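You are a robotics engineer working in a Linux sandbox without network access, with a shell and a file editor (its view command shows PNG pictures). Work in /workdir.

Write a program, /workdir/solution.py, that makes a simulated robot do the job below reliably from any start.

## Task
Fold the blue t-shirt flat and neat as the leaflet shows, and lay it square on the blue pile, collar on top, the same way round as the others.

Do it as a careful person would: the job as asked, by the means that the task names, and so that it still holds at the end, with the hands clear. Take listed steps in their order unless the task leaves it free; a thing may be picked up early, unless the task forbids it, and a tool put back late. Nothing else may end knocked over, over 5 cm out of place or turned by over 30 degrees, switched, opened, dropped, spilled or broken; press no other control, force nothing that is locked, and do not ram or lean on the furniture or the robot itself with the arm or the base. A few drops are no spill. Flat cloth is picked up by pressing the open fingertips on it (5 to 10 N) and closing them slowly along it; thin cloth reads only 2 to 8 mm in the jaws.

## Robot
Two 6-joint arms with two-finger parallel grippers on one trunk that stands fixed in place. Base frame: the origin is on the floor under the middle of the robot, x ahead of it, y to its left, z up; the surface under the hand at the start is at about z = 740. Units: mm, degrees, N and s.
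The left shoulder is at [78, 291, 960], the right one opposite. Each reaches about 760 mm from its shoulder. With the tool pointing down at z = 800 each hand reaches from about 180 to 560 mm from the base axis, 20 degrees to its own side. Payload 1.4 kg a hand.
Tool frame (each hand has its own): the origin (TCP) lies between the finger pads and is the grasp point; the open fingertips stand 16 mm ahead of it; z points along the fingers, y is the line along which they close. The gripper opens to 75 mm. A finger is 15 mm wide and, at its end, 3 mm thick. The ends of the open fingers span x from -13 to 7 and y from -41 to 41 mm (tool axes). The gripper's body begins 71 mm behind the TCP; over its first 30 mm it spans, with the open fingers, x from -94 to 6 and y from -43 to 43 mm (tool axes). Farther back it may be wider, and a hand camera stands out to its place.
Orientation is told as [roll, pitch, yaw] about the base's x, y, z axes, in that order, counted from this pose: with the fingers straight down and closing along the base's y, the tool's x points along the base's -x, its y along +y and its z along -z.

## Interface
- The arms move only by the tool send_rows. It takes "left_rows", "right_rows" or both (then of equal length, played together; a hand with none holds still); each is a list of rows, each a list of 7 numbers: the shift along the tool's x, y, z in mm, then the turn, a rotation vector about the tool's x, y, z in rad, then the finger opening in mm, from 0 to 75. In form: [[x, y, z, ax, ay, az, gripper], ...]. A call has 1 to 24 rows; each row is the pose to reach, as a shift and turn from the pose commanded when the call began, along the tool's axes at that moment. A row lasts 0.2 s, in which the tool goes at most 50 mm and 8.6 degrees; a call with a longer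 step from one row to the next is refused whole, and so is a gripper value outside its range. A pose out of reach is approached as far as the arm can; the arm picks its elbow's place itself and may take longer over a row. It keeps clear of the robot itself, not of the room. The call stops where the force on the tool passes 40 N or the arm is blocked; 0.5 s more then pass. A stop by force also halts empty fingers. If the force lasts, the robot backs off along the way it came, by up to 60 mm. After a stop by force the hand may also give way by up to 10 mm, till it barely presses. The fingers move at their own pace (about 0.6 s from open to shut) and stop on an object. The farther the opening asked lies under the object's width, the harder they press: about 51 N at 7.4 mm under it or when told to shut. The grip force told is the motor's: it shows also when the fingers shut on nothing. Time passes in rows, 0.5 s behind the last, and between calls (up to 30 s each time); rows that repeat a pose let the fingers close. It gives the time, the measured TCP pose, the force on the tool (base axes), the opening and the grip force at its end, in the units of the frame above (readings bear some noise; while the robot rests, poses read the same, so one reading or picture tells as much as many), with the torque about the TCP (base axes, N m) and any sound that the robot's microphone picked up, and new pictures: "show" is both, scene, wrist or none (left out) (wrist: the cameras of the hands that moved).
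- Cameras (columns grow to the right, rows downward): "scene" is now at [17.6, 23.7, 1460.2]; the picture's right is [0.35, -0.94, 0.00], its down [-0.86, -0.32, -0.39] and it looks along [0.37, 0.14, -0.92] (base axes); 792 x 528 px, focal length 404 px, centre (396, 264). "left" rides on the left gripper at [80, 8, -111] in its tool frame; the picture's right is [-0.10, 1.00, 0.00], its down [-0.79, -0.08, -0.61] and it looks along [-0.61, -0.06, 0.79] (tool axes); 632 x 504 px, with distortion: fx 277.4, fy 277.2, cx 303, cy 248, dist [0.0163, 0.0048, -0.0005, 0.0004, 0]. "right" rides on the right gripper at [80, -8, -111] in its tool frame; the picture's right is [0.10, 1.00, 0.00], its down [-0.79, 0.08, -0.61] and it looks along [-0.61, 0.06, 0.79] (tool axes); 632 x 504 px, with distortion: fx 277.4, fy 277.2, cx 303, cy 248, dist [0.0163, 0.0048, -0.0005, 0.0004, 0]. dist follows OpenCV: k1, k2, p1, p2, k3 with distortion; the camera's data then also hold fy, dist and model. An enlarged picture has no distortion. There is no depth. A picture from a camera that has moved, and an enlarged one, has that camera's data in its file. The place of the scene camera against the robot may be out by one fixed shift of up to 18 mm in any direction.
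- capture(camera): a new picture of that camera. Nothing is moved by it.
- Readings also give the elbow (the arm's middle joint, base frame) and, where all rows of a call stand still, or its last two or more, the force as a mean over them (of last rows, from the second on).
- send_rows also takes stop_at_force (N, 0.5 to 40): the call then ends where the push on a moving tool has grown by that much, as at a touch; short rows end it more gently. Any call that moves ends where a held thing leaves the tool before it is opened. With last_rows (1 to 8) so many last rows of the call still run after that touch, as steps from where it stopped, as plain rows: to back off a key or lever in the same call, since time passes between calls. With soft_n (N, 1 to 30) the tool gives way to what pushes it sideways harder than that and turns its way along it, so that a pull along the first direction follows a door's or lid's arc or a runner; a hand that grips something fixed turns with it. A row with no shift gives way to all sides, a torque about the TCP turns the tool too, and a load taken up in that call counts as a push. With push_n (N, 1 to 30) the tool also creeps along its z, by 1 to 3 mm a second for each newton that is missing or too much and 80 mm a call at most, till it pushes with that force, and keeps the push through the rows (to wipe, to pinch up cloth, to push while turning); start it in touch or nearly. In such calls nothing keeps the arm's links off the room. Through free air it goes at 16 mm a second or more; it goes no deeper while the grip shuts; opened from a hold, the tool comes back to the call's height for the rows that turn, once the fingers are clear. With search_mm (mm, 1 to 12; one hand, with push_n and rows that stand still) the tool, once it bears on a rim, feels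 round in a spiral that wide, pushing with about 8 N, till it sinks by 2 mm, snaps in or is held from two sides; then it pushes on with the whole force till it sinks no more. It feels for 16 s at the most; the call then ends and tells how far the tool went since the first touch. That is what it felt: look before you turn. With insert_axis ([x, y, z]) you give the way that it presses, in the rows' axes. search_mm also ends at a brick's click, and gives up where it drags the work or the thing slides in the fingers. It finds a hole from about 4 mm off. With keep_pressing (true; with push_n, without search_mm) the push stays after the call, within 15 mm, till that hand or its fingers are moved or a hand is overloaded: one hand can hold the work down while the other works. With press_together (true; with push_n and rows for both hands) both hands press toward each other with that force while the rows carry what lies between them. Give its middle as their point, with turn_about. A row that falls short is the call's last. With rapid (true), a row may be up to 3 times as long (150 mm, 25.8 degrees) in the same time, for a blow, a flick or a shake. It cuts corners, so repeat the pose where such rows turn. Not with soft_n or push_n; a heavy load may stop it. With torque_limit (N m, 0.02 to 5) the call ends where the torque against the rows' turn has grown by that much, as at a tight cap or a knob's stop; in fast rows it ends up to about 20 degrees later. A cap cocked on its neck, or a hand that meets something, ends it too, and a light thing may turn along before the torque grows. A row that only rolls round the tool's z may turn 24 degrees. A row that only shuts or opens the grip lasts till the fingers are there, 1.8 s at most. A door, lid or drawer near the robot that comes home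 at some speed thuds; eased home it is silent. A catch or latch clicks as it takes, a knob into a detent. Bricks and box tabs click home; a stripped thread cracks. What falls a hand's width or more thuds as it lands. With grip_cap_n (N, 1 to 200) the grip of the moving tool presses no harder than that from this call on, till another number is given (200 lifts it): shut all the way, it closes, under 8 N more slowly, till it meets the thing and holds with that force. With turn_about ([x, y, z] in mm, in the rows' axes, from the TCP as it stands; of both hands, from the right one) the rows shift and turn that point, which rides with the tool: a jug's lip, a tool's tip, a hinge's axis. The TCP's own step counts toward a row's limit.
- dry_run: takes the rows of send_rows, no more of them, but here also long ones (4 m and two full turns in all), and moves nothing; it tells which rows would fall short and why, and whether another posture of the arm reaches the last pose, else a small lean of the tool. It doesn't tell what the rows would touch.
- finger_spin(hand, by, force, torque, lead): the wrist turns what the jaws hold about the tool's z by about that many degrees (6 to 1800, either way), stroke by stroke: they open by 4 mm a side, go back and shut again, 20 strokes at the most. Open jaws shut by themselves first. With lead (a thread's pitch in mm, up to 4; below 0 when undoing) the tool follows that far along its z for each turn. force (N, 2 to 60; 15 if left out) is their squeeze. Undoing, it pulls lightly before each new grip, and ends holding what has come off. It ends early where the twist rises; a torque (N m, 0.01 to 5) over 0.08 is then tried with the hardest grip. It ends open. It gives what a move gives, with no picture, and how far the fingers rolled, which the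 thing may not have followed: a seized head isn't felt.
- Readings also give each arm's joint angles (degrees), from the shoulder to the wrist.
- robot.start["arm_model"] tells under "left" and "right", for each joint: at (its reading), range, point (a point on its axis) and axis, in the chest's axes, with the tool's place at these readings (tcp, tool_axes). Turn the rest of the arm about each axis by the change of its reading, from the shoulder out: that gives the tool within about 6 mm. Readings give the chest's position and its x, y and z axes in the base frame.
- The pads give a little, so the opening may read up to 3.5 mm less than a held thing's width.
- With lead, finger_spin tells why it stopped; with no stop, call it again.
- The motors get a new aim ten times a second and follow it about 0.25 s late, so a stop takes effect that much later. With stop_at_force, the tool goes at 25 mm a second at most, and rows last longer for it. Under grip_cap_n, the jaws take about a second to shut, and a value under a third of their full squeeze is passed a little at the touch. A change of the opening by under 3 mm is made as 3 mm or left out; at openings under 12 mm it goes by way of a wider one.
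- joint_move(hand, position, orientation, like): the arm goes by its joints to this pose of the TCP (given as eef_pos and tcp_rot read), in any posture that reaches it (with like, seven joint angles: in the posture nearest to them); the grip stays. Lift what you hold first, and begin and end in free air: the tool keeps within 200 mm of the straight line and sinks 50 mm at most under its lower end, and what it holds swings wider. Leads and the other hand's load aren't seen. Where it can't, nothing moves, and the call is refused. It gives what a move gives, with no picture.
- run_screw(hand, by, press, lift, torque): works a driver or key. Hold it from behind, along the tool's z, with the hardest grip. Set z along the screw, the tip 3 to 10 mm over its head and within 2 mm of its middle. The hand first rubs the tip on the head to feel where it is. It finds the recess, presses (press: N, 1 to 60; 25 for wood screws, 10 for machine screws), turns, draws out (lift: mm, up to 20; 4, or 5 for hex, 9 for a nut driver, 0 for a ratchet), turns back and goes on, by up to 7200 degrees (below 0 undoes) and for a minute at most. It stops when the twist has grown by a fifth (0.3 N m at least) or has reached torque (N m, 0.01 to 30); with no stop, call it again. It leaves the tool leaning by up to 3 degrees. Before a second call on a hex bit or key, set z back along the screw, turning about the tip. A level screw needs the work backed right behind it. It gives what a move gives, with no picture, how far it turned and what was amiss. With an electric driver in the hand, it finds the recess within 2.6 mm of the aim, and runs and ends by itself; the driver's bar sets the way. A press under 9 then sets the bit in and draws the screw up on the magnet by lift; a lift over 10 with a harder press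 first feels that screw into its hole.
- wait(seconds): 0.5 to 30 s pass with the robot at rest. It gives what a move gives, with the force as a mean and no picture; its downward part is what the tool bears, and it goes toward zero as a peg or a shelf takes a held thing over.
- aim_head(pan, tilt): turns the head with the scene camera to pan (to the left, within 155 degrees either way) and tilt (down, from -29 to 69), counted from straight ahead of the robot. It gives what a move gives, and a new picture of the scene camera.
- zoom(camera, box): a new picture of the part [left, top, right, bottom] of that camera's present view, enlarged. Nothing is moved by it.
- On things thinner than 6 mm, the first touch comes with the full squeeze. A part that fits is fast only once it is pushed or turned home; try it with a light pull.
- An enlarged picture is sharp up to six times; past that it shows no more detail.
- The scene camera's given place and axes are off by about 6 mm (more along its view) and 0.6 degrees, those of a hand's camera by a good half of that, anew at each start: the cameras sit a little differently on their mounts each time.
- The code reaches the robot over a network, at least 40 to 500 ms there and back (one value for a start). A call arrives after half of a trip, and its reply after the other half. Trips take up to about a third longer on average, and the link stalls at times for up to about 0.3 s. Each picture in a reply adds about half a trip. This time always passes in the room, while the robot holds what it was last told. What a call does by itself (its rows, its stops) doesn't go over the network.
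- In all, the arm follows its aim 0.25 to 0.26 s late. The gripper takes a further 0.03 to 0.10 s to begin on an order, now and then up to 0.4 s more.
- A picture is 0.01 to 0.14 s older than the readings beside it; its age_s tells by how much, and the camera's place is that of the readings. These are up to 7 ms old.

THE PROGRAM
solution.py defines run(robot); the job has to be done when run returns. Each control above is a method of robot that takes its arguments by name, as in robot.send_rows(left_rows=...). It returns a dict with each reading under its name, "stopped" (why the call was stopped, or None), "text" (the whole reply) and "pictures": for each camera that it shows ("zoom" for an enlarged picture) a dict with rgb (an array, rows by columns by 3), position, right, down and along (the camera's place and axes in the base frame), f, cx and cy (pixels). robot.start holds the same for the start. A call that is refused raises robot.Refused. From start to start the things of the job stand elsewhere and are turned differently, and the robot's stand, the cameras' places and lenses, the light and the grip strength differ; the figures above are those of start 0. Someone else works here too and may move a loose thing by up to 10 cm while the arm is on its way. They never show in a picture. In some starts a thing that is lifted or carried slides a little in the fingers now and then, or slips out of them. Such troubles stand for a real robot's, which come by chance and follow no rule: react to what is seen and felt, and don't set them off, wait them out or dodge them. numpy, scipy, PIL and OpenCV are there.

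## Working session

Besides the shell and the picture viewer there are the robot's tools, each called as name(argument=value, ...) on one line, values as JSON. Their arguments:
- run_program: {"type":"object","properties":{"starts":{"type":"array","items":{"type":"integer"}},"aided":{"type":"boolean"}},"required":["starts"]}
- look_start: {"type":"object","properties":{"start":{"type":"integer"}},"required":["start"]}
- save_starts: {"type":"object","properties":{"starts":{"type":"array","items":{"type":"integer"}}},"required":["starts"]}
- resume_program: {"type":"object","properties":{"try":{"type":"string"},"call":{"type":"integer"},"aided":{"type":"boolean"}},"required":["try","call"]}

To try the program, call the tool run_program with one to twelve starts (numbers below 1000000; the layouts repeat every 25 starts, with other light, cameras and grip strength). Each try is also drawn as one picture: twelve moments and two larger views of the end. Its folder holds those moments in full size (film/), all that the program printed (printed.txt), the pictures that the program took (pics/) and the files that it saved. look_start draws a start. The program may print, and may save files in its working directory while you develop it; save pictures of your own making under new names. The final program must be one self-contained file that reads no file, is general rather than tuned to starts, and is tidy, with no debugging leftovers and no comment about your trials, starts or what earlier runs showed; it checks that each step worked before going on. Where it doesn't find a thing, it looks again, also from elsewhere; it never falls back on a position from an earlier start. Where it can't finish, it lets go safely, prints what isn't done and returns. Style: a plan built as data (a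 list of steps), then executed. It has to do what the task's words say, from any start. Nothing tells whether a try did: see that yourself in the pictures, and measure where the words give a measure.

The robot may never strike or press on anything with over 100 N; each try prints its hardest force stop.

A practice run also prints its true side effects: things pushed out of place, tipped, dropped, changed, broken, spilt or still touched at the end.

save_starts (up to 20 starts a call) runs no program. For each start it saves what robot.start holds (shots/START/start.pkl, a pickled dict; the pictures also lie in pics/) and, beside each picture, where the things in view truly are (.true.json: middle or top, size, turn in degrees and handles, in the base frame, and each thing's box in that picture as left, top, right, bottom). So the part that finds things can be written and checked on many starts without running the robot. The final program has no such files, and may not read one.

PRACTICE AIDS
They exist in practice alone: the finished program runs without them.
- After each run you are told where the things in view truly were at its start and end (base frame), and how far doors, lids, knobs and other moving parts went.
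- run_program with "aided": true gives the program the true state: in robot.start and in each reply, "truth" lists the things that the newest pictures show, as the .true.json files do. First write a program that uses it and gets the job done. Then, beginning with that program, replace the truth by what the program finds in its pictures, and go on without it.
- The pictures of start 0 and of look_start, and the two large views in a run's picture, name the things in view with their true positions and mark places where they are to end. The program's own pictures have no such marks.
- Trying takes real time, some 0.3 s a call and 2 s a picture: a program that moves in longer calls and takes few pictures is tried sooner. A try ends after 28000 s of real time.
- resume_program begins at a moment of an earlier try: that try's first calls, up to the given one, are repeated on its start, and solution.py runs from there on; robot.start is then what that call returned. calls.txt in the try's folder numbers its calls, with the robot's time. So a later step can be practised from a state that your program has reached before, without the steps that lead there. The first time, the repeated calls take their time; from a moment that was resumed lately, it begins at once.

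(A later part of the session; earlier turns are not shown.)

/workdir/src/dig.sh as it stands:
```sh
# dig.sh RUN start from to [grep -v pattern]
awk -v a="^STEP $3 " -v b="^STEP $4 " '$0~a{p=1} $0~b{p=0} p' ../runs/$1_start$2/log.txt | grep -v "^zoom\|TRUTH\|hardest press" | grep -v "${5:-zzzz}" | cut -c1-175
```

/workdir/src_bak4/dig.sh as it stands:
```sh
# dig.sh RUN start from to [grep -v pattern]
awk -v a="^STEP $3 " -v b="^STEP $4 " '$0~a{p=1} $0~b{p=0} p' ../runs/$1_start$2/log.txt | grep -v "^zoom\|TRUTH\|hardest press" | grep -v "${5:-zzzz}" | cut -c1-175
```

```bash
cd /workdir/src && bash dig.sh 041 133 8 10 "^course" | cut -c1-140 | awk '!/t=/ || NR%3==0' | head -70; bash dig.sh 041 142 9 10 "^course" | grep -B12 -A6 "stopped in" | cut -c1-140
```

```text
STEP 8 slide the pile within reach of both hands call 114 t 170.0
pile Spot((524.6,468.4),27.4) 0.84
slide Spot((524.6,468.4),27.4) Spot((525.9,175.0),-22.0) side -90 skew -2.46 offset 46.41 lean -10 spin 0 roll 5 room 7
pile Spot((524.6,468.4),27.4) 0.85
  t=176.2 l aim [508.2 600.8 753.5] err [0.4 2.2 6.8] ori [-62. -11.   5.] F [2.0, -0.5, 7.3] gap 74.8
RETRY the fingers came down on something beside the pile
  t=177.6 r aim [ 130. -520.  965.] err [1.3 0.3 1. ] ori [-60.  -0.  -0.] F [0.3, -0.7, 0.5] gap 29.8
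pile Spot((529.9,469.1),24.4) 0.84
AGAIN slide the pile within reach of both hands
pile Spot((529.9,469.5),24.4) 0.85
slide Spot((529.9,469.5),24.4) Spot((525.9,175.0),-22.0) side -90 skew -1.95 offset 42.8 lean 0 spin 0 roll 10 room 28
pile Spot((529.9,469.5),24.4) 0.85
  t=189.1 l aim [517.3 601.  754.5] err [-1.5  1.2  2.6] ori [-66.  -0.  10.] F [0.8, 0.3, 0.5] gap 74.8
  t=191.4 l aim [517.3 601.  747.5] err [-1.   0.4  6.3] ori [-66.  -0.  10.] F [-0.4, 0.3, 3.5] gap 74.8
  t=203.4 l aim [130. 520. 965.] err [1.3 0.5 0.1] ori [60. -0. -0.] F [1.7, 1.1, 0.4] gap 74.8
pile Spot((563.1,138.9),-6.1) 0.85
STEP 9 turn the packet over onto the pile call 133 t 203.4
abreast [15. 35.] 60 room 13
  t=209.8 l aim [460.9   1.5 803. ] err [-0.3  1.4 -1.6] ori [-77.  15.  -8.] F [2.1, -1.3, -0.2] gap 74.8
sighted left [ 1. -3.  0.] 0.58 h 3
sighted right [ 11. -10.   0.] 0.44 h 3
  t=212.1 l aim [461.9  -1.5 757.5] err [ 0.3 -0.4  0.2] ori [-77.  15.  -8.] F [-1.7, 1.0, -0.3] gap 43.8
  t=212.8 r aim [ 493.5 -126.5  756.8] err [0.2 0.4 1.9] ori [94. 35. 10.] F [0.4, -0.1, 0.7] gap 44.0
  t=214.4 l aim [461.9  -1.5 747.5] err [ 0.6 -0.4  0.3] ori [-77.  15.  -8.] F [3.1, -0.7, 3.6] gap 43.8
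  t=215.1 r aim [ 493.5 -126.5  747.5] err [-0.4  0.1  1.8] ori [94. 35. 10.] F [-0.7, 0.5, 1.6] gap 44.0
  t=217.4 r aim [ 493.5 -126.5  739.7] err [-0.5  0.9  5.1] ori [94. 35. 10.] F [-1.3, -0.6, 5.0] gap 44.0
sighted left [ 1. -3.  0.] 0.58 h 3.43
sighted right [11. -6.  0.] 0.46 h -1.52
  t=221.9 r aim [ 493.5 -122.5  759.9] err [1.3 0.4 2.7] ori [95. 35. 10.] F [-0.2, 0.0, 1.5] gap 44.0
  t=224.2 r aim [ 493.5 -122.5  750.5] err [1.  0.6 2.7] ori [95. 35. 10.] F [0.0, 0.5, 0.2] gap 44.0
  t=226.4 r aim [ 493.5 -122.5  741.2] err [1.2 1.1 4.6] ori [95. 35. 10.] F [-0.1, -0.5, 2.6] gap 44.0
  t=229.6 r aim [ 471.8 -126.5  735. ] err [ 5.5  7.3 10.6] ori [95. 37.  8.] F [2.4, -2.4, 12.4] gap 8.4
  t=236.1 l aim [696.3 184.9 977. ] err [-0.7 -1.9 -1.6] ori [-109.    7.   61.] F [0.2, -1.1, 0.3] gap 6.0
pile Spot((563.1,138.9),-6.1) 0.86
  t=239.9 l aim [492.5 206.8 804. ] err [3.8 0.1 3. ] ori [-99.  14.  12.] F [-1.1, 0.3, 0.8] gap 4.0
  t=241.5 r aim [454.8  90.2 806.6] err [ 0.8 -0.1 -0.7] ori [ 91.  34. -12.] F [1.3, 0.6, -0.3] gap 30.0
  t=248.0 l aim [130. 520. 965.] err [ 0.4 -2.5  0.9] ori [60. -0.  0.] F [0.0, -0.3, -0.5] gap 29.8
on pile [ -0.2 -28.4] -11.2 0.87
```

```bash
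cd /workdir/src; wc -l *.py; cat a_core.py
```

```text
  321 a_core.py
  265 b_see.py
  606 c_job.py
   47 dev_head.py
   10 ed.py
   44 fake.py
   12 fin.py
   14 hem.py
   24 lay.py
    4 lib.py
   16 mk.py
   14 pin.py
   26 row.py
   28 sheet.py
   22 sides.py
   20 ws2.py
   45 wsee.py
    1 x_dev.py
 1519 total
from collections import namedtuple
from contextlib import suppress
from itertools import cycle, repeat

import numpy as np
import cv2
from scipy.spatial.transform import Rotation

HANDS = ("left", "right")
SIDE = {"left": 1, "right": -1}
OTHER = {"left": "right", "right": "left"}
UP = np.array([0.0, 0.0, 1.0])
DOWN = np.diag([-1.0, 1.0, -1.0])   # tool axes with the fingers straight down
TABLE = 740.0
ROWS = 24                           # in one call
TIP = 16.0                          # fingertips ahead of the TCP


class Failed(Exception):
    """A step could not be done."""


class Missed(Failed):
    """An action went wrong in a way that another look and try may mend."""


def vec(*a):
    return np.array(a, float)


def dot(a, b):
    return (a * b).sum(-1)


def heading(deg):
    return vec(np.cos(np.radians(deg)), np.sin(np.radians(deg)), 0)


def wrap(deg, period=360.0):
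    return (deg + period / 2) % period - period / 2


def ori(yaw=0.0, tilt=0.0, spin=0.0):
    """Tool axes: fingers down, spun about themselves, tilted to point ahead, then turned by yaw."""
    a = np.stack(np.broadcast_arrays(yaw, -np.asarray(tilt), spin), -1)
    m = Rotation.from_euler("ZYZ", a.reshape(-1, 3), degrees=True).as_matrix()
    return m.reshape(a.shape[:-1] + (3, 3)) @ DOWN


def turn(axis, deg):
    return Rotation.from_rotvec(np.radians(deg) * np.asarray(axis, float)).as_matrix()


def angle_between(a, b):
    return np.degrees(np.arccos(np.clip(((a * b).sum((-1, -2)) - 1) / 2, -1, 1)))


def blend(a, b, shares):
    """Orientations on the way from a to b (b may be a stack); the shares come last."""
    w = Rotation.from_matrix((a.T @ b).reshape(-1, 3, 3)).as_rotvec()
    w = w[:, None] * np.asarray(shares, float)[:, None]
    return (a @ Rotation.from_rotvec(w.reshape(-1, 3)).as_matrix()).reshape(b.shape[:-2] + (-1, 3, 3))


def pose_between(poses, place):
    """The (tip, axes, gap) at a place along a list of them."""
    i = min(int(place), len(poses) - 2)
    (p0, r0, g0), (p1, r1, g1), share = poses[i], poses[i + 1], place - i
    return p0 + (p1 - p0) * share, blend(r0, r1, [share])[0], g0 + (g1 - g0) * share


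# ---------------------------------------------------------------- the arms' shape

SHOULDER_OUT, UPPER, FORE, FORE_UP, WRIST = 20.0, 264.0, 245.0, 60.0, 74.0
WRIST_IN_TOOL = vec(-44.3, 0, -166.3 - TIP)
CAMERA_IN_TOOL = vec(80, 0, -111 - TIP)
PLATE = (vec(-200, -440, 700), vec(166, 440, 840))      # the stand that carries both arms
HAND_BALLS = np.array([[97, 0, -128, 24], [50, 0, -132, 12], [-15, -22, -102, 24], [-15, 22, -102, 24],
                       [-72, -22, -102, 24], [-72, 22, -102, 24], [-20, -32, -76, 18], [-20, 32, -76, 18],
                       [-44, 0, -141, 36], [-44, 0, -182, 38], [-44, 0, -87, 41], [-10, 0, -40, 14]], float)
RADII = np.r_[50, 50, 42, 42, 42, 48, 68, 55, 50, 45, 40, 40, 40, 36, 36, HAND_BALLS[:, 3]]
OUTER = slice(8, None)                                  # forearm, wrist and hand; the last two cover the fingers


def arm_base(hand):
    return vec(60, 300 * SIDE[hand], 960)


def posture(hand, tip, axes):
    """Elbow-up solution: joint angles, margin to the joints' ends and balls that cover the arm."""
    tip, x = np.broadcast_arrays(tip, axes[..., 0])
    axes = np.broadcast_to(axes, tip.shape + (3,))
    y, z = axes[..., 1], axes[..., 2]
    base = arm_base(hand)
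    wrist = tip + axes @ WRIST_IN_TOOL
    q1 = np.arctan2(wrist[..., 1] - base[1], wrist[..., 0] - base[0])
    out = np.stack([np.cos(q1), np.sin(q1), 0 * q1], -1)
    side = np.cross(UP, out)
    link = z - dot(z, side)[..., None] * side
    link /= np.linalg.norm(link, axis=-1, keepdims=True) + 1e-9
    back = np.cross(link, side)
    shoulder, pitch = base + SHOULDER_OUT * out, wrist - WRIST * link
    far, high = dot(pitch - shoulder, out), (pitch - shoulder)[..., 2]
    span, fore = np.hypot(far, high), np.hypot(FORE, FORE_UP)
    a = np.arctan2(high, far) + np.arccos(np.clip((UPPER**2 + span**2 - fore**2) / (2 * UPPER * span), -1, 1))
    elbow = shoulder + UPPER * (np.cos(a)[..., None] * out + np.sin(a)[..., None] * UP)
    b = np.arctan2((pitch - elbow)[..., 2], dot(pitch - elbow, out)) - np.arctan2(FORE_UP, FORE)
    q = np.degrees(np.stack([q1, np.pi / 2 - a, a - b, b - np.arctan2(link[..., 2], dot(link, out)),
                             np.arcsin(np.clip(dot(z, side), -1, 1)),
                             np.arctan2(dot(y, back), -dot(x, back))], -1))
    margin = np.minimum((vec(140, 88, 175, 88, 88, 118) - abs(q)).min(-1), (UPPER + fore - span) / 1.5)
    crook = elbow + FORE_UP * (np.cos(b)[..., None] * UP - np.sin(b)[..., None] * out)
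    balls = [base - 70 * UP + 0 * out]
    balls += [shoulder + (elbow - shoulder) * t for t in np.linspace(0, 1, 6)]
    balls += [crook + (pitch - crook) * t for t in np.linspace(0, 1, 6)]
    balls += [wrist + 40 * back, wrist + 70 * back]
    on_hand = tip[..., None, :] + np.einsum("...ij,kj->...ki", axes, HAND_BALLS[:, :3])
    return q, margin, np.concatenate([np.stack(balls, -2), on_hand], -2)


def pose_at(hand, q):
    """Fingertip and tool axes at these joint angles."""
    out, side = heading(q[0]), heading(q[0] + 90)
    upper, fore, link = (turn(side, d) @ out for d in (q[1] - 90, q[1] + q[2] - 90, q[1] + q[2] + q[3] - 90))
    back = np.cross(link, side)
    z = turn(back, q[4]) @ link
    x = turn(z, q[5]) @ -back
    axes = np.stack([x, np.cross(z, x), z], -1)
    wrist = (arm_base(hand) + SHOULDER_OUT * out + UPPER * upper + FORE * fore
             + FORE_UP * np.cross(fore, side) + WRIST * link)
    return wrist - axes @ WRIST_IN_TOOL, axes


def box_gap(points, low, high):
    return np.linalg.norm(np.maximum(np.maximum(low - points, points - high), 0), axis=-1)


def arm_gap(a, b):
    gaps = np.linalg.norm(a[..., :, None, :] - b[..., None, :, :], axis=-1) - RADII[:, None] - RADII
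    return gaps.min((-1, -2))


def grid(*ranges):
    return [g.ravel() for g in np.meshgrid(*ranges, indexing="ij")]


class Arms:
    """Moves both hands along fingertip paths that are checked against the robot and the room."""

    def __init__(self, robot):
        self.robot, self.last = robot, robot.start
        self.aim = {h: self.measured(h) for h in HANDS}
        self.gap = {h: min(75.0, self.last[h + "_finger_gap"]) for h in HANDS}
        self.obstacles, self.ground = {}, dict.fromkeys(HANDS, TABLE)

    def measured(self, hand):
        axes = Rotation.from_euler("xyz", self.last[hand + "_tcp_rot"], degrees=True).as_matrix() @ DOWN
        return np.array(self.last[hand + "_eef_pos"]) + TIP * axes[:, 2], axes

    def balls(self, hand):
        return posture(hand, *self.aim[hand])[2]

    def slack(self, hand, tip, axes):
        """Least room to spare (0 is just enough) to joint ends, stand, table and other things."""
        _, margin, balls = posture(hand, tip, axes)
        outer, radii = balls[..., OUTER, :], RADII[OUTER]
        room = [3 * (margin - 3), (box_gap(outer, *PLATE) - radii).min(-1) - 12,
                (outer[..., 2] - radii)[..., :-2].min(-1) - TABLE - 12]
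        for centre, frame, half in self.obstacles.values():
            room.append((box_gap((outer - centre) @ frame, -half, half) - radii)[..., :-2].min(-1) - 10)
        return np.min(room, 0), balls

    def choose(self, hand, tips, options, cost, other=None):
        """Index and spare room of the best run of orientations (one per tip): cheap and roomy."""
        order = np.argsort(cost)
        best = (np.inf, None, None)
        for i in range(0, len(order), 100):
            part = order[i:i + 100]
            if cost[part[0]] >= best[0]:
                break
            room, balls = self.slack(hand, tips[part] if tips.ndim == 3 else tips, options[part])
            room = room.min(-1)
            if other is not None:
                keep = room > -25
                room[keep] = np.minimum(room[keep], (arm_gap(balls[keep], other).min(-1) - 20) / 2)
            total = cost[part] + 0.6 * np.maximum(18 - room, 0) + 20 * np.maximum(-room, 0)
            best = min(best, (total.min(), part[total.argmin()], room[total.argmin()]), key=lambda b: b[0])
        return best[1:]

    def move(self, paths, step=30.0, hold=0, smooth=False, **options):
        """Play {hand: [(tip, axes, gap), ...]} together; None keeps a value. True if played in full."""
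        knots = {h: [(*self.aim[h], self.gap[h])] for h in paths}
        for h, path in paths.items():
            for goal in path:
                knots[h].append(tuple(old if new is None else new for new, old in zip(goal, knots[h][-1])))
        spans = np.max([[max(np.linalg.norm(a[0] - b[0]) / step, angle_between(a[1], b[1]) / 7.5, 0.01)
                         for a, b in zip(k, k[1:])] for k in knots.values()], 0)
        marks = np.r_[0, np.cumsum(spans if smooth else np.ceil(spans - 1e-3))]
        places = np.interp(np.linspace(0, marks[-1], int(np.ceil(marks[-1])) + 1)[1:], marks, np.arange(len(marks)))
        places = np.r_[places, places[-1:].repeat(hold)]
        ROWS = _D.get("film") or 24  # DEV
        for first in range(0, len(places), ROWS):
            poses = {h: [pose_between(knots[h], place) for place in places[first:first + ROWS]] for h in paths}
            self.last = self.robot.send_rows(**{h + "_rows": [self.row(h, *p) for p in poses[h]] for h in paths}, **options)
            cut_short = self.last["stopped"] or "out of reach" in self.last["text"]
            for h in paths:
                tip, axes, self.gap[h] = poses[h][-1]
                self.aim[h] = (tip, axes)
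                if cut_short and np.linalg.norm(self.measured(h)[0] - tip) > 4:
                    self.aim[h] = self.measured(h)
            trace(self, paths)  # DEV
            if self.last["stopped"]:
                return False
        return True

    def row(self, hand, tip, axes, gap):
        tip0, axes0 = self.aim[hand]
        shift = axes0.T @ ((tip - TIP * axes[:, 2]) - (tip0 - TIP * axes0[:, 2]))
        spin = Rotation.from_matrix(axes0.T @ axes).as_rotvec()
        return [*map(float, shift), *map(float, spin), float(np.clip(gap, 0, 75))]

    def shift(self, by, gap=None, **options):
        return self.move({h: [(self.aim[h][0] + d, None, gap)] for h, d in by.items()}, **options)

    def course(self, tips, wanted, shares=None):
        """Poses along {hand: tips}, in which each tool turns as near to its wanted axes as there is room."""
        turns = np.stack(grid(*[np.arange(-75, 76, 15.0)] * 3), -1)
        turns = turns[np.linalg.norm(turns, axis=1) <= 100]
        hands, poses = list(tips), {}
        balls = {h: None if h in tips else self.balls(h) for h in HANDS}
        for h in hands + hands[:-1]:
            ends = Rotation.from_rotvec(np.radians(turns)).as_matrix() @ wanted[h]
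            options = blend(self.aim[h][1], ends, np.linspace(0, 1, len(tips[h]) + 1)[1:] if shares is None else shares)
            i, room = self.choose(h, tips[h], options, np.linalg.norm(turns * (1, 1, 2), axis=1), balls[OTHER[h]])
            log("course", h, turns[i], "room", round(room))  # DEV
            balls[h] = posture(h, tips[h], options[i])[2]
            poses[h] = [(tip, axes, None) for tip, axes in zip(tips[h], options[i])]
        return poses

    def lift(self, hands, height=55.0):
        tips = {h: self.aim[h][0] + np.outer([0.5, 1], height * UP) for h in hands}
        return self.move(self.course(tips, {h: self.aim[h][1] for h in hands}), step=20)

    def press(self, hands, force=4.5):
        """Lower the fingertips till each hand bears on what lies below, and note the height felt there."""
        free = {h: min(self.last[h + "_force"][2], 1.0) for h in hands}
        stride = {h: np.clip(np.hypot(*(self.aim[h][0] - arm_base(h))[:2]) / 150, 2, 3.5) for h in hands}
        for _ in range(16):
            load = {h: self.last[h + "_force"][2] - free[h] for h in hands}
            steps = {h: -stride[h] * (1 if load[h] < force - 2.5 else 0.5) * UP for h in hands if load[h] < force}
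            if not steps:
                for h in hands:
                    self.ground[h] = self.measured(h)[0][2] - self.droop(h, self.gap[h])
                return
            self.shift(steps)
            free.update({h: -np.inf for h in hands if h not in steps})
        raise Missed("the fingertips did not meet the table")

    def droop(self, hand, gap):
        """How far the lowest corner of the fingertips stands under the point between them."""
        x, y, _ = self.aim[hand][1][2]
        return max(13 * x, -7 * x) + abs(y) * gap / 2

    def holds(self, hand, least=0.3):
        return self.gap[hand] == 0 and self.last[hand + "_finger_gap"] > least

    def routes(self, hand, goal, count=12):
        """Ways to the goal by the joints, straight or by a raised pose, the shortest first."""
        q0, q1 = posture(hand, *self.aim[hand])[0], posture(hand, *goal)[0]
        stations = [[]]
        for reach, height, tilt in ((330, 900, 10), (420, 900, 20), (280, 960, 5), (480, 950, 35)):
            def raised(q, spin):
                tip = (arm_base(hand) + reach * heading(q[0])) * vec(1, 1, 0) + height * UP
                return np.r_[posture(hand, tip, ori(q[0], tilt))[0][:5], spin]
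            stations += [[raised((q0 + q1) / 2, (q0[5] + q1[5]) / 2)], [raised(q1, q1[5])], [raised(q0, q0[5])],
                         [raised(q0, q0[5]), raised(q1, q1[5])]]
        found = []
        for via in stations:
            knots = np.array([q0, *via, q1])
            length = np.r_[0, np.cumsum(np.linalg.norm(np.diff(knots, axis=0) * vec(2, 1, 1, .6, .6, .4), axis=1) + 1e-6)]
            at = np.linspace(0, length[-1], count + 1)[1:]
            poses = [pose_at(hand, q) for q in np.stack([np.interp(at, length, k) for k in knots.T], -1)]
            tips, axes = np.array([p[0] for p in poses]), np.array([p[1] for p in poses])
            room, balls = self.slack(hand, tips, axes)
            floor = min(self.aim[hand][0][2], goal[0][2], TABLE + 110) - 4
            ends = min(self.slack(hand, *self.aim[hand])[0], room[-1], 0)
            found.append((min(room.min() - ends + 3, tips[:, 2].min() - floor, 0), length[-1], poses, balls))
        return sorted(found, key=lambda r: (-r[0], r[1]))

    def travel(self, goals, gap=None, tries=3):
        """Take the hands through free air to {hand: (tip, axes)}, together where that is clear."""
        goals = {h: g for h, g in goals.items()
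                 if np.linalg.norm(g[0] - self.aim[h][0]) > 1 or angle_between(g[1], self.aim[h][1]) > 1}
        if not goals:
            return
        ways = {h: self.routes(h, g)[:4] if (g := goals.get(h)) else [(0, 0, None, self.balls(h)[None])]
                for h in HANDS}
        plans = []
        for a in ways["left"]:
            for b in ways["right"]:
                for extra, order, pairs in (
                        (0, [HANDS], [(a[3], b[3])]),
                        (100, [HANDS[:1], HANDS[1:]], [(a[3], self.balls("right")), (a[3][-1], b[3])]),
                        (100, [HANDS[1:], HANDS[:1]], [(self.balls("left"), b[3]), (a[3], b[3][-1])])):
                    room = min(a[0], b[0], *(arm_gap(*p).min() - 15 for p in pairs))
                    plans.append((-room, a[1] + b[1] + extra, order, {"left": a[2], "right": b[2]}))
        lack, _, order, poses = min(plans, key=lambda p: p[:2])
        if lack > 0 or len(order) > 1: log("travel lack", lack, order)  # DEV
        if lack > 12:
            raise Failed("no clear way for the arms")
        for group in order:
            paths = {h: [(*p, (gap or {}).get(h)) for p in poses[h]] for h in group if h in goals}
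            if paths and not self.move(paths, step=48, smooth=True):
                if tries == 1:
                    raise Failed("an arm was stopped on its way")
                self.lift(list(paths), 30)
                return self.travel(goals, gap, tries - 1)
        astray = [h for h in goals if np.linalg.norm(self.measured(h)[0] - goals[h][0]) > 7]
        if astray and tries > 1:
            self.aim.update({h: self.measured(h) for h in astray})
            self.travel(goals, gap, 1)
```

```bash
cd /workdir/src; sed -n 1,420p c_job.py
```

```text
# ---------------------------------------------------------------- the job

PARK = {h: (vec(130, 520 * SIDE[h], 965), ori(60 * SIDE[h])) for h in HANDS}
WORK_AREA = Spot((465, 100), 0).corners(295, 500)
GYRATION = 120.0                    # mean radius at which the table bears the pile
PACKET_Y, LANDING_Y = -75.0, 175.0  # where packet and pile lie side by side for both hands
SPREAD = {"sleeve": (330, 226), "hem": (20, 133)}       # (u, v) of the pinches on a side that lies spread out
CREASES = {"sleeve": 101.0, "hem": 97.5}
HALF_WIDTH = 93.0
TRIES = 3


class Grip(namedtuple("Grip", "point inward opening axes")):
    """A pinch: where the inner finger stands, the way from the outer finger to it, the opening, the tool's axes."""

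    def middle(self, height):
        return self.point - self.inward * self.opening / 2 + height * UP

    def leaning(self, by):
        """The same with the outer finger lower, so that it bears on the cloth and gathers it."""
        return self._replace(axes=turn(np.cross(self.inward, UP), by) @ self.axes)


def glide(start, goal):
    """Spots along the steady bend that leads from the start to the goal."""
    by = wrap(goal.angle - start.angle)
    chord = goal.point - start.point
    share = np.linspace(0, 1, int(np.linalg.norm(chord) / 15) + 2)
    length = share * np.sinc(share * by / 360) / np.sinc(by / 360)
    return [Spot(start.point + turn(UP, (s - 1) * by / 2) @ chord * k, start.angle + s * by) for s, k in zip(share, length)]


def push_line(start, goal):
    """For pushing the pile along that bend: the heading into the side to push on, the push's skew, and its place."""
    by = wrap(goal.angle - start.angle)
    u, v = start.moved(0, 0, by / 2).local(goal.point)
    side = 90 * round(np.degrees(np.arctan2(v, u)) / 90)
    skew = np.arctan2(v, u) - np.radians(side)
    lever = GYRATION**2 * np.radians(by) / max(np.hypot(u, v), 1)
    return side, np.degrees(skew), -(lever + PILE[side // 90 % 2] * np.sin(np.clip(skew, -0.2, 0.2)))


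class Job:
    def __init__(self, robot):
        self.arms = Arms(robot)
        self.eyes = Eyes(robot, self.arms)
        self.picture = None                         # of the whole work area
        self.shirt = None                           # at the hem's middle
        self.first_hem = self.first_side = None     # the hem's x as found, and the side that is folded first
        self.loose = SPREAD                         # what is still to fold in on the present side
        self.creases = dict(CREASES)                # the v at which it is folded
        self.outline = OUTLINE                      # (u, v) round the shirt, later round the packet
        self.off_middle = 0.0                       # the collar's v on the strip
        self.packet = self.length = None            # at its middle
        self.pile = self.home = None                # at its middle: now, and where it belongs
        self.top, self.print_to_pile = PILE[2], (PRINT_TO_PILE, 0, 0)

    # ------------------------------------------------------------ finding things

    def survey(self):
        self.arms.travel(PARK)
        self.eyes.look_elsewhere()
        self.picture = self.eyes.zoom(WORK_AREA)

    def locate(self):
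        cam = self.eyes.corrected(self.picture)
        mark, score = View(cam, self.top).find_print()
        log("pile", mark, score)  # DEV
        if score < 0.5:
            return False
        self.set_pile(mark.moved(*self.print_to_pile))
        view = View(cam, 2).without(self.pile)
        piece = view.piece()
        if piece is None:
            return False
        self.shirt, score = view.match_outline(OUTLINE, Spot((piece.min(0) + piece.max(0)) / 2, 0).moved(-NECK / 2))
        log("shirt", self.shirt, score)  # DEV
        self.first_hem, self.first_side = self.shirt.point[0], -1 if self.shirt.point[1] > 0 else 1
        frame = turn(vec(0, 1, 0), 30)      # the leaflet leans back behind the shirt's left shoulder
        self.arms.obstacles["leaflet"] = (self.shirt.at(NECK, 435) + frame @ vec(50, 0, 150), frame, vec(50, 300, 160))
        return score > 0.4

    def set_pile(self, spot):
        self.pile = spot
        self.arms.obstacles["pile"] = (spot.point, turn(UP, spot.angle), vec(*PILE[:2], self.top))

    def calibrate(self):
        """Set the camera's height by the shirt's size, and its place by the fingertips held over the shirt."""
        view = View(self.eyes.corrected(self.picture), 2)
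        scale = max(np.arange(0.955, 1.046, 0.005), key=lambda s: view.match_outline(OUTLINE * s, self.shirt, 8, 1)[1])
        self.eyes.error[2] += (view.cam["position"][2] - view.z) * (1 - 1 / scale)
        for ahead in (430, 460, 400):
            tips = {h: self.shirt.at(ahead - self.shirt.point[0], 70 * SIDE[h]) for h in HANDS}
            tips = {h: p + (view.cam["position"] - p) * 0.105 for h, p in tips.items()}
            axes = {h: turn(vec(0, 1, 0), 12) @ ori(-90 * SIDE[h], 35) for h in HANDS}
            self.arms.travel({h: (tips[h], axes[h]) for h in HANDS}, dict.fromkeys(HANDS, 0))
            errors = [e for h in HANDS if (e := self.eyes.fingertip_error(*self.arms.measured(h))) is not None]
            log("scale", scale, "tips", errors)  # DEV
            if len(errors) == 2 and np.linalg.norm(errors[0] - errors[1]) < 32:
                self.eyes.error += np.mean(errors, 0)
                return
        print("The fingertips were not seen clearly; going on with the camera's given place.")

    def look(self, spot, half_length, half_width, height):
        """Take the arms out of the way and look at the cloth about this spot."""
        self.arms.travel(PARK)
        for area in (spot.corners(half_length, half_width), WORK_AREA, WORK_AREA):
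            view = self.eyes.view(area, height).without(self.pile)
            if view.piece() is not None:
                return view
            self.eyes.look_elsewhere()
        raise Failed("the shirt is not in sight")

    def seen_pile(self):
        """Where the print on its top shirt shows the pile to be, or None."""
        view = self.eyes.view(self.pile.corners(250, 250), self.top)
        mark, score = view.match_print(self.pile.moved(*-np.array(self.print_to_pile)), 120, 45)
        log("pile", mark.moved(*self.print_to_pile), score)  # DEV
        return mark.moved(*self.print_to_pile) if score > 0.55 else None

    def find_pile(self):
        self.arms.travel(PARK)
        for _ in range(TRIES):
            if spot := self.seen_pile():
                return self.set_pile(spot)
            self.eyes.look_elsewhere()
        raise Failed("the pile is not in sight")

    def pile_moved(self):
        """A glance past the arms: True if the pile is not where it was."""
        spot = self.seen_pile()
        moved = spot is not None and not spot.near(self.pile, 15, 8)
        if moved:
            self.set_pile(spot)
        return moved

    def find_packet(self, trust=2.0):
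        """Measure the folded shirt on the table; the way it is thought to point counts so many times more."""
        view = self.look(self.packet, 230, 230, 20)
        piece = view.piece()
        middle, _, angle = cv2.minAreaRect(piece[:, :2].astype(np.float32))
        spots = [Spot(middle, self.packet.angle + wrap(angle - self.packet.angle, 90) + by) for by in (0, 90, 180, -90)]
        log("signs", view.collar_signs(spots))  # DEV
        spot = spots[np.argmax(view.collar_signs(spots) * (trust, 1, 1, 1))]
        spot, widths = view.band(spot, np.linspace(-80, 60, 11))
        across = spot.at(0, np.linspace(-60, 60, 13))
        fold, collar = np.median(view.reach(across, -spot.u)), view.reach(across, spot.u).max()
        self.length = fold + collar - P("LB", 6)
        self.packet = spot.moved(self.length / 2 - fold)
        self.outline = np.c_[self.packet.local(piece[::4])]
        log("packet", self.packet, "length", self.length, widths)  # DEV
        if widths.max() > 235 or not 170 < self.length < 270:
            raise Failed("the shirt does not lie folded to the size of the pile")

    # ------------------------------------------------------------ taking and leaving cloth

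    def grip_at(self, hand, point, inward, opening, spread, ahead, other=None):
        """The roomiest pinch that closes within the spread of the inward heading and points about so far ahead."""
        off, flip, tilt = grid(np.arange(-spread, spread + 1, 5.0), [-90, 90], np.arange(-35, 38, 5.0))
        ways = np.array([heading(inward + a) for a in off])
        axes = turn(np.cross(ways, UP), P("GL", 3)) @ ori(inward + off + flip, tilt)
        eye = axes @ CAMERA_IN_TOOL     # the stand must not hide the fingertips from the hand's camera
        hidden = PLATE[1][0] - point[0] + 18 - eye[:, 0] * np.minimum(85 / eye[:, 2], 1)
        middle = point - ways * opening / 2
        away = (point - arm_base(hand)) * (1, 1, 0)     # the cloth may prove to lie a little farther off
        tips = np.stack([middle - 4 * UP, point - 4 * UP + 0 * ways, middle + 50 * UP,
                         middle + 18 * away / np.linalg.norm(away) + 25 * UP], 1)
        balls = other and posture(OTHER[hand], other.point, other.axes)[2]
        cost = (abs(off) + 0.3 * abs(tilt * np.sign(axes[:, 0, 0]) + ahead) + 25 * (axes[:, 0, 0] > 0)
                + 500 * (hidden > 8) + 0.5 * np.maximum(hidden + 15, 0))
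        i, room = self.arms.choose(hand, tips, np.repeat(axes[:, None], 4, 1), cost, balls)
        log("grip", hand, point, "off", off[i], "yaw", inward + off[i] + flip[i], "tilt", tilt[i], "gap", other and round(arm_gap(posture(hand, point, axes[i])[2], balls)), "room", round(room))  # DEV
        return Grip(point, ways[i], opening, axes[i])

    def sight(self, hand, grip, picture, outline, height):
        """The pinch moved to where the hand's own picture shows the cloth, but clear of the robot's stand."""
        near = outline[np.linalg.norm(outline - grip.point, axis=1) < 105]
        offset, score = self.eyes.from_hand(hand, picture, height).match_edge(near) if len(near) else (None, 0)
        log("sighted", hand, offset, score, "h", height)  # DEV
        _D.setdefault("sights", []).append((hand, grip.point, outline, height, picture, self.eyes.mounts)); _pk.dump(_D["sights"], open("sights.pkl", "wb"))  # DEV
        if score < 0.12:
            raise Missed("the cloth's edge is not where it was seen")
        offsets = offset + np.outer(np.arange(0, 25, 2), (1, 0, 0))
        room = self.arms.slack(hand, grip.middle(-4) + offsets, grip.axes)[0]
        return grip._replace(point=grip.point + offsets[np.argmax(room >= min(room.max(), 3))])

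    def set_down(self, grips, thickness, force):
        """Press the open fingertips on the cloth."""
        arms = self.arms
        heights = (thickness + 14, thickness + 14, 8 + thickness / 5)
        arms.move({h: [(g.middle(z + arms.droop(h, g.opening)), g.axes, g.opening) for z in heights] for h, g in grips.items()})
        arms.press(grips, force)

    def close(self, grips):
        """Draw the outer fingers along the table to the inner ones."""
        arms, shares = self.arms, np.minimum(np.arange(1, 10) / 7, 1)
        ways = {h: g.inward * g.opening / 2 + (arms.droop(h, 0) - arms.droop(h, g.opening)) * UP for h, g in grips.items()}
        arms.move({h: [(arms.aim[h][0] + ways[h] * s, None, g.opening * (1 - s)) for s in shares] for h, g in grips.items()})

    def pinch(self, planned, outline, thickness, force=4.5):
        """Take the cloth by its edge. Gives how far from the plan each hand found it."""
        arms = self.arms
        arms.travel({h: (g.middle(thickness + 50), g.axes) for h, g in planned.items()}, dict.fromkeys(planned, 75))
        arms.move({h: [(g.middle(thickness + 16 + arms.droop(h, 75)), None, None)] for h, g in planned.items()}, show="wrist")
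        pictures = arms.last["pictures"]
        first = {h: self.sight(h, g, pictures[h], outline, 3) for h, g in planned.items()}
        self.set_down(first, thickness, force)
        # The pictures are slanted, so they tell more once the table's height has been felt.
        grips = {h: self.sight(h, g, pictures[h], outline, arms.ground[h] - TABLE + 1) for h, g in planned.items()}
        astray = [h for h in grips if np.linalg.norm(grips[h].point - first[h].point) > 4]
        empty = list(grips)
        for lean, more, least in ((0, 0, 1.8), (4, 2.5, 1.5), (-3, 5, 0.8)):
            if astray:
                arms.shift(dict.fromkeys(astray, 22 * UP), gap=25)
                self.set_down({h: grips[h].leaning(lean) for h in astray}, thickness, force + more)
            self.close({h: grips[h] for h in empty})
            astray = empty = [h for h in empty if not arms.holds(h, least)]
            if not empty:
                return {h: grips[h].point - planned[h].point for h in grips}
            log("MISSED", empty)  # DEV
        raise Missed("the cloth could not be pinched")

    def play(self, poses, **options):
        if not self.arms.move(poses, **options) or not all(map(self.arms.holds, poses)):
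            raise Missed("the cloth was not carried all the way")

    def carry(self, tips, **options):
        """Carry the pinched cloth along {hand: tips}."""
        self.play(self.arms.course(tips, {h: self.arms.aim[h][1] for h in tips}), **options)

    def abreast(self, stations, apart):
        """Poses of two hands that face each other and close along u, at stations (spot, height, pitch, give).

        The hands lean away from the robot, by the same angle times each station's give, as far as reach asks."""
        tilts, best = np.arange(10, 56, 5.0), None
        tips = {h: np.array([spot.at(0, apart * SIDE[h], z) for spot, z, *_ in stations]) for h in HANDS}
        for lean in range(0, 61, 10):
            axes = {h: np.stack([turn(spot.v, pitch - give * lean) @ ori(np.clip(spot.angle, -14, 20) - 90 * SIDE[h], tilts)
                                 for spot, _, pitch, give in stations], 1) for h in HANDS}
            (left, left_balls), (right, right_balls) = (self.arms.slack(h, tips[h], axes[h]) for h in HANDS)
            room = np.minimum(np.minimum.outer(left.min(-1), right.min(-1)),
                              arm_gap(left_balls[:, None], right_balls).min(-1) - 10)
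            merit = np.minimum(room, 12) - 0.1 * (np.add.outer(abs(tilts - 30), abs(tilts - 30)) + lean)
            picks = np.unravel_index(merit.argmax(), merit.shape)
            if best is None or merit.max() > best[0]:
                best = merit.max(), {h: list(zip(tips[h], axes[h][i], repeat(None))) for h, i in zip(HANDS, picks)}
                note = tilts[list(picks)], lean, round(room[picks])  # DEV
        log("abreast", *note[:2], "room", note[2])  # DEV
        return best[1]

    def let_go(self, sweeps, opening):
        """Open, stroke the pinched part flat and lift the hands off."""
        tips = {h: self.arms.aim[h][0] + (self.arms.droop(h, opening) - self.arms.droop(h, 0)) * UP for h in sweeps}
        self.arms.move({h: [(tips[h], None, opening)] * 2 + [(tips[h] + by, None, None)] for h, by in sweeps.items()}, step=12)
        self.arms.lift(list(sweeps))

    def lay(self, tips, sweeps, opening, wanted=None):
        """Carry the cloth along {hand: tips} and leave it there."""
        count = len(next(iter(tips.values())))
        poses = self.arms.course({h: np.r_[tips[h], [tips[h][-1] + sweeps[h]]] for h in tips},
                                 wanted or {h: self.arms.aim[h][1] for h in tips},
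                                 np.minimum(np.arange(1, count + 2) / count, 1))
        self.play({h: poses[h][:-1] for h in poses})
        self.let_go(sweeps, opening)

    def withdraw(self):
        """Put down what is held, open the hands and take them out of the way."""
        arms = self.arms
        holding = [h for h in HANDS if arms.holds(h) and arms.aim[h][0][2] > TABLE + 90]
        if holding:
            arms.move(arms.course({h: np.linspace(arms.aim[h][0], (*arms.aim[h][0][:2], TABLE + 80), 6)[1:] for h in holding},
                                  {h: arms.aim[h][1] for h in holding}))
        arms.shift(dict.fromkeys(HANDS, 0 * UP), gap=30, hold=2)
        if low := [h for h in HANDS if arms.aim[h][0][2] < TABLE + 110]:
            arms.lift(low, 70)
        arms.travel(PARK)

    def twirl(self, start, goal, height):
        """One hand's open fingertips bear on the packet, and slide and turn it from the start to the goal."""
        arms, choices = self.arms, []
        share = np.r_[0, np.linspace(0, 1, 26), 1]
        tips = start.at(0, 0, height) + np.outer(share, goal.point - start.point)
        tips[[0, -1], 2] += 60
        way, first = grid([-1, 1], np.arange(-180, 180, 10.0))
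        by = way * (way * (goal.angle - start.angle) % 360)
        by += np.clip(by / 3, -P("LAG", 15), P("LAG", 15))      # the cloth trails the fingers
        axes = ori(first[:, None] + np.outer(by, share))
        for h in HANDS:
            i, room = arms.choose(h, tips, axes, abs(by) / 10 + abs(wrap(first - start.angle, 180)) / P("TV", 5))
            choices.append((min(room, 15) - abs(by[i]) / 10, h, i))
        _, hand, i = max(choices)
        log("twirl", hand, by[i], "first", first[i], "room", _ + abs(by[i]) / 10)  # DEV
        arms.travel({hand: (tips[0], axes[i, 0])}, {hand: 75})
        arms.move({hand: [(tips[1], None, None)]})
        arms.press([hand], P("TF", 4))
        tips[1:-1, 2] = arms.aim[hand][0][2]
        arms.move({hand: [(tip, a, None) for tip, a in zip(tips[1:-1], axes[i, 1:-1])]}, step=12, smooth=True)
        arms.lift([hand], 70)

    # ------------------------------------------------------------ sides and sleeves in

    def fold_side(self, order):
        """One hand takes the sleeve and the other the side by the hem; both lay them over the back."""
        side, shirt = self.first_side * order, self.shirt
        far, near = HANDS[::side]
        inward, outward = shirt.angle - 90 * side, shirt.v * side
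        spots = {**SPREAD, **self.loose}
        (u, v), cuff = spots["hem"], shirt.at(*spots["sleeve"] * vec(1, side))
        corner = shirt.at(max(u, 190 - shirt.at(0, v * side)[0]), v * side)
        hem = self.grip_at(near, corner, inward, 34, 20, 0, self.grip_at(far, cuff, inward, 30, 45, 18))
        parts = {"sleeve": (far, self.grip_at(far, cuff, inward, 30, 45, 18, hem)), "hem": (near, hem)}
        grips = dict(parts[name] for name in self.loose)
        self.pinch(grips, shirt.at(*self.outline[self.outline[:, 1] * side > 105].T), 4, 5.5)
        # The first side also draws the shirt toward the middle, where both hands reach the second.
        pull = max(np.interp(shirt.point[0], (180, 250), (-5, 20)) - side * shirt.point[1], 0) * (order > 0 and len(grips) > 1)
        t, tips = np.linspace(0, np.pi, P("N", 32) + 1)[1:], {}
        arcs = {far: (2 * (spots["sleeve"][1] - self.creases["sleeve"]), P("HF", 95), 55 if side > 0 else 15),
                near: (2 * (v - self.creases["hem"]), P("HN", 34), 10)}
        for h in grips:
            way, arch, clear = arcs[h]
            height = np.maximum(arch * np.sin(t) + 3 + 12 * t / np.pi, clear * (t < 1.5) * (pull > 8))
            start = self.arms.measured(h)[0] * (1, 1, 0) + (self.arms.ground[h] + self.arms.droop(h, 0)) * UP
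            tips[h] = start + np.outer(pull + way / 2 * (np.cos(t) - 1), outward) + np.outer(height, UP)
        if pull > 8:
            self.carry({h: np.linspace(self.arms.measured(h)[0] + 8 * UP, tips[h][0], 6) for h in tips}, step=12)
        self.shirt = shirt.moved(0, side * (pull + 8))
        self.lay(tips, {h: -outward * (25 if h == far else 20) for h in tips}, 24)

    def side_is_in(self, order):
        side = self.first_side * order
        view = self.look(self.shirt.moved(NECK / 2), 300, 320, 4)
        half = np.c_[OUTLINE[:, 0], np.minimum(OUTLINE[:, 1] * self.first_side, 88) * self.first_side]
        self.shirt, score = view.match_outline(half[half[:, 1] * side < 70], self.shirt, 110 if order > 0 else 30)
        stations = np.linspace(60, 400, 18)
        edge = view.reach(self.shirt.at(stations), self.shirt.v * side)
        log("half", self.shirt, score, edge[::2])  # DEV
        if score < 0.3:
            raise Failed("the shirt's outline is no longer recognised")
        widest = np.argmax(edge * (stations > 250))
        found = {"sleeve": (stations[widest], edge[widest] - 28), "hem": (30, min(edge[:5].max(), 165) - 31)}
        if loose := {name: spot for name, spot in found.items() if spot[1] > 105}:
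            seen = view.piece()[::4]
            self.loose = loose
            self.outline = np.r_[np.c_[self.shirt.local(seen[seen[:, 0] > view.hidden_to])], OUTLINE[OUTLINE[:, 0] == 0]]
            return False
        self.loose, self.outline = SPREAD, OUTLINE
        if order < 0:
            self.find_strip(view)
        else:       # the second side makes up for a first that came out wide or narrow
            for name, part in (("hem", edge[:6]), ("sleeve", edge[-8:-1])):
                self.creases[name] = CREASES[name] + np.clip(0.6 * (HALF_WIDTH - np.median(part)), -8, 8)
            log("creases", self.creases)  # DEV
        return True

    def find_strip(self, view=None):
        """Measure the shirt with both sides in."""
        view = view or self.look(self.shirt.moved(NECK / 2), 300, 250, 4)
        strip, widths = view.band(self.shirt, np.linspace(60, 390, 15))
        collar, _ = view.match_outline(COLLAR, strip, 50, 0, 0)
        ahead, self.off_middle = strip.local(collar.point)
        hem = 100 - np.median(view.reach(strip.at(100, np.linspace(-60, 60, 7)), -strip.u))
        self.shirt = strip.moved(hem if strip.at(hem)[0] > view.hidden_to else ahead)
        self.outline = np.c_[self.shirt.local(view.piece()[::4])]
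        log("strip", self.shirt, "length", ahead + NECK - hem, "off", self.off_middle, _, widths)  # DEV
        if widths.max() > 235:
            raise Failed("the sides do not lie folded in")

    def too_near(self, line):
        return line - self.shirt.at(0, vec(-70, 70))[:, 0].min()

    def draw_clear(self, line):
        """Slide the shirt away by its neck till its hem lies at this x, so that the hands have room there."""
        short = self.too_near(line)
        if short < 10:
            return
        start, choices = self.shirt.at(NECK - 26), []
        tips = self.shirt.at(*grid(NECK - 26 + vec(0, short), [0], [0, 50]))
        tilt, spin = grid(np.arange(0, 61, 5.0), np.arange(-90, 91, 15.0))
        for h in HANDS:
            way = start - arm_base(h)
            axes = ori(np.degrees(np.arctan2(way[1], way[0])), tilt, spin)
            i, room = self.arms.choose(h, tips, np.repeat(axes[:, None], 4, 1), 0.3 * tilt + 0.05 * abs(spin))
            choices.append((min(room, 15) - tilt[i] / 10, h, axes[i]))
        _, hand, axes = max(choices)
        log("drag", hand, short, "room", _)  # DEV
        self.arms.travel({hand: (start + 50 * UP, axes)}, {hand: 0})
        self.arms.move({hand: [(start + 9 * UP, None, None)]})
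        self.arms.press([hand], 4)
        self.arms.shift({hand: (short + 4) * self.shirt.u}, step=8)
        self.arms.lift([hand])
        self.shirt = self.shirt.moved(short)

    def corner_is_clear(self, line):
        return self.side_is_in(1) and self.too_near(line) < 20

    def hem_is_clear(self, line):
        self.find_strip()
        return self.too_near(line) < 14

    # ------------------------------------------------------------ hem to collar

    def facing(self, spot, pitch=0.0):
        """Axes for two hands that face each other across the spot and close along its u."""
        return {h: turn(spot.v, pitch) @ ori(spot.angle - 90 * SIDE[h], 30) for h in HANDS}

    def fold_hem(self):
        """Both hands raise the hem, draw the strip in, and lay the hem on the collar."""
        shirt, axes = self.shirt, self.facing(self.shirt)
        across = {h: P("HV", 64) * SIDE[h] for h in HANDS}
        offsets = self.pinch({h: Grip(shirt.at(32, across[h]), shirt.u, 36, axes[h]).leaning(P("HL", 6)) for h in HANDS},
                             shirt.at(*self.outline.T), 14)
        top = Spot((230, np.clip(shirt.point[1], -40, 40)), shirt.angle)
        tops = {h: top.at(0, across[h]) + offsets[h] for h in HANDS}
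        self.carry({h: np.linspace(self.arms.aim[h][0], tops[h] + 190 * UP, 9)[1:] for h in HANDS}, step=20)
        view = self.eyes.view(top.moved(260).corners(130, 150), 4)
        lying, score = view.match_outline(self.outline[self.outline[:, 0] > 330], top.moved(305 - NECK), 50, 9)
        log("collar", np.array(top.local(lying.at(NECK))), lying.angle - top.angle, score)  # DEV
        end = lying.moved(self.outline[:, 0].max() - P("HS", 52))
```

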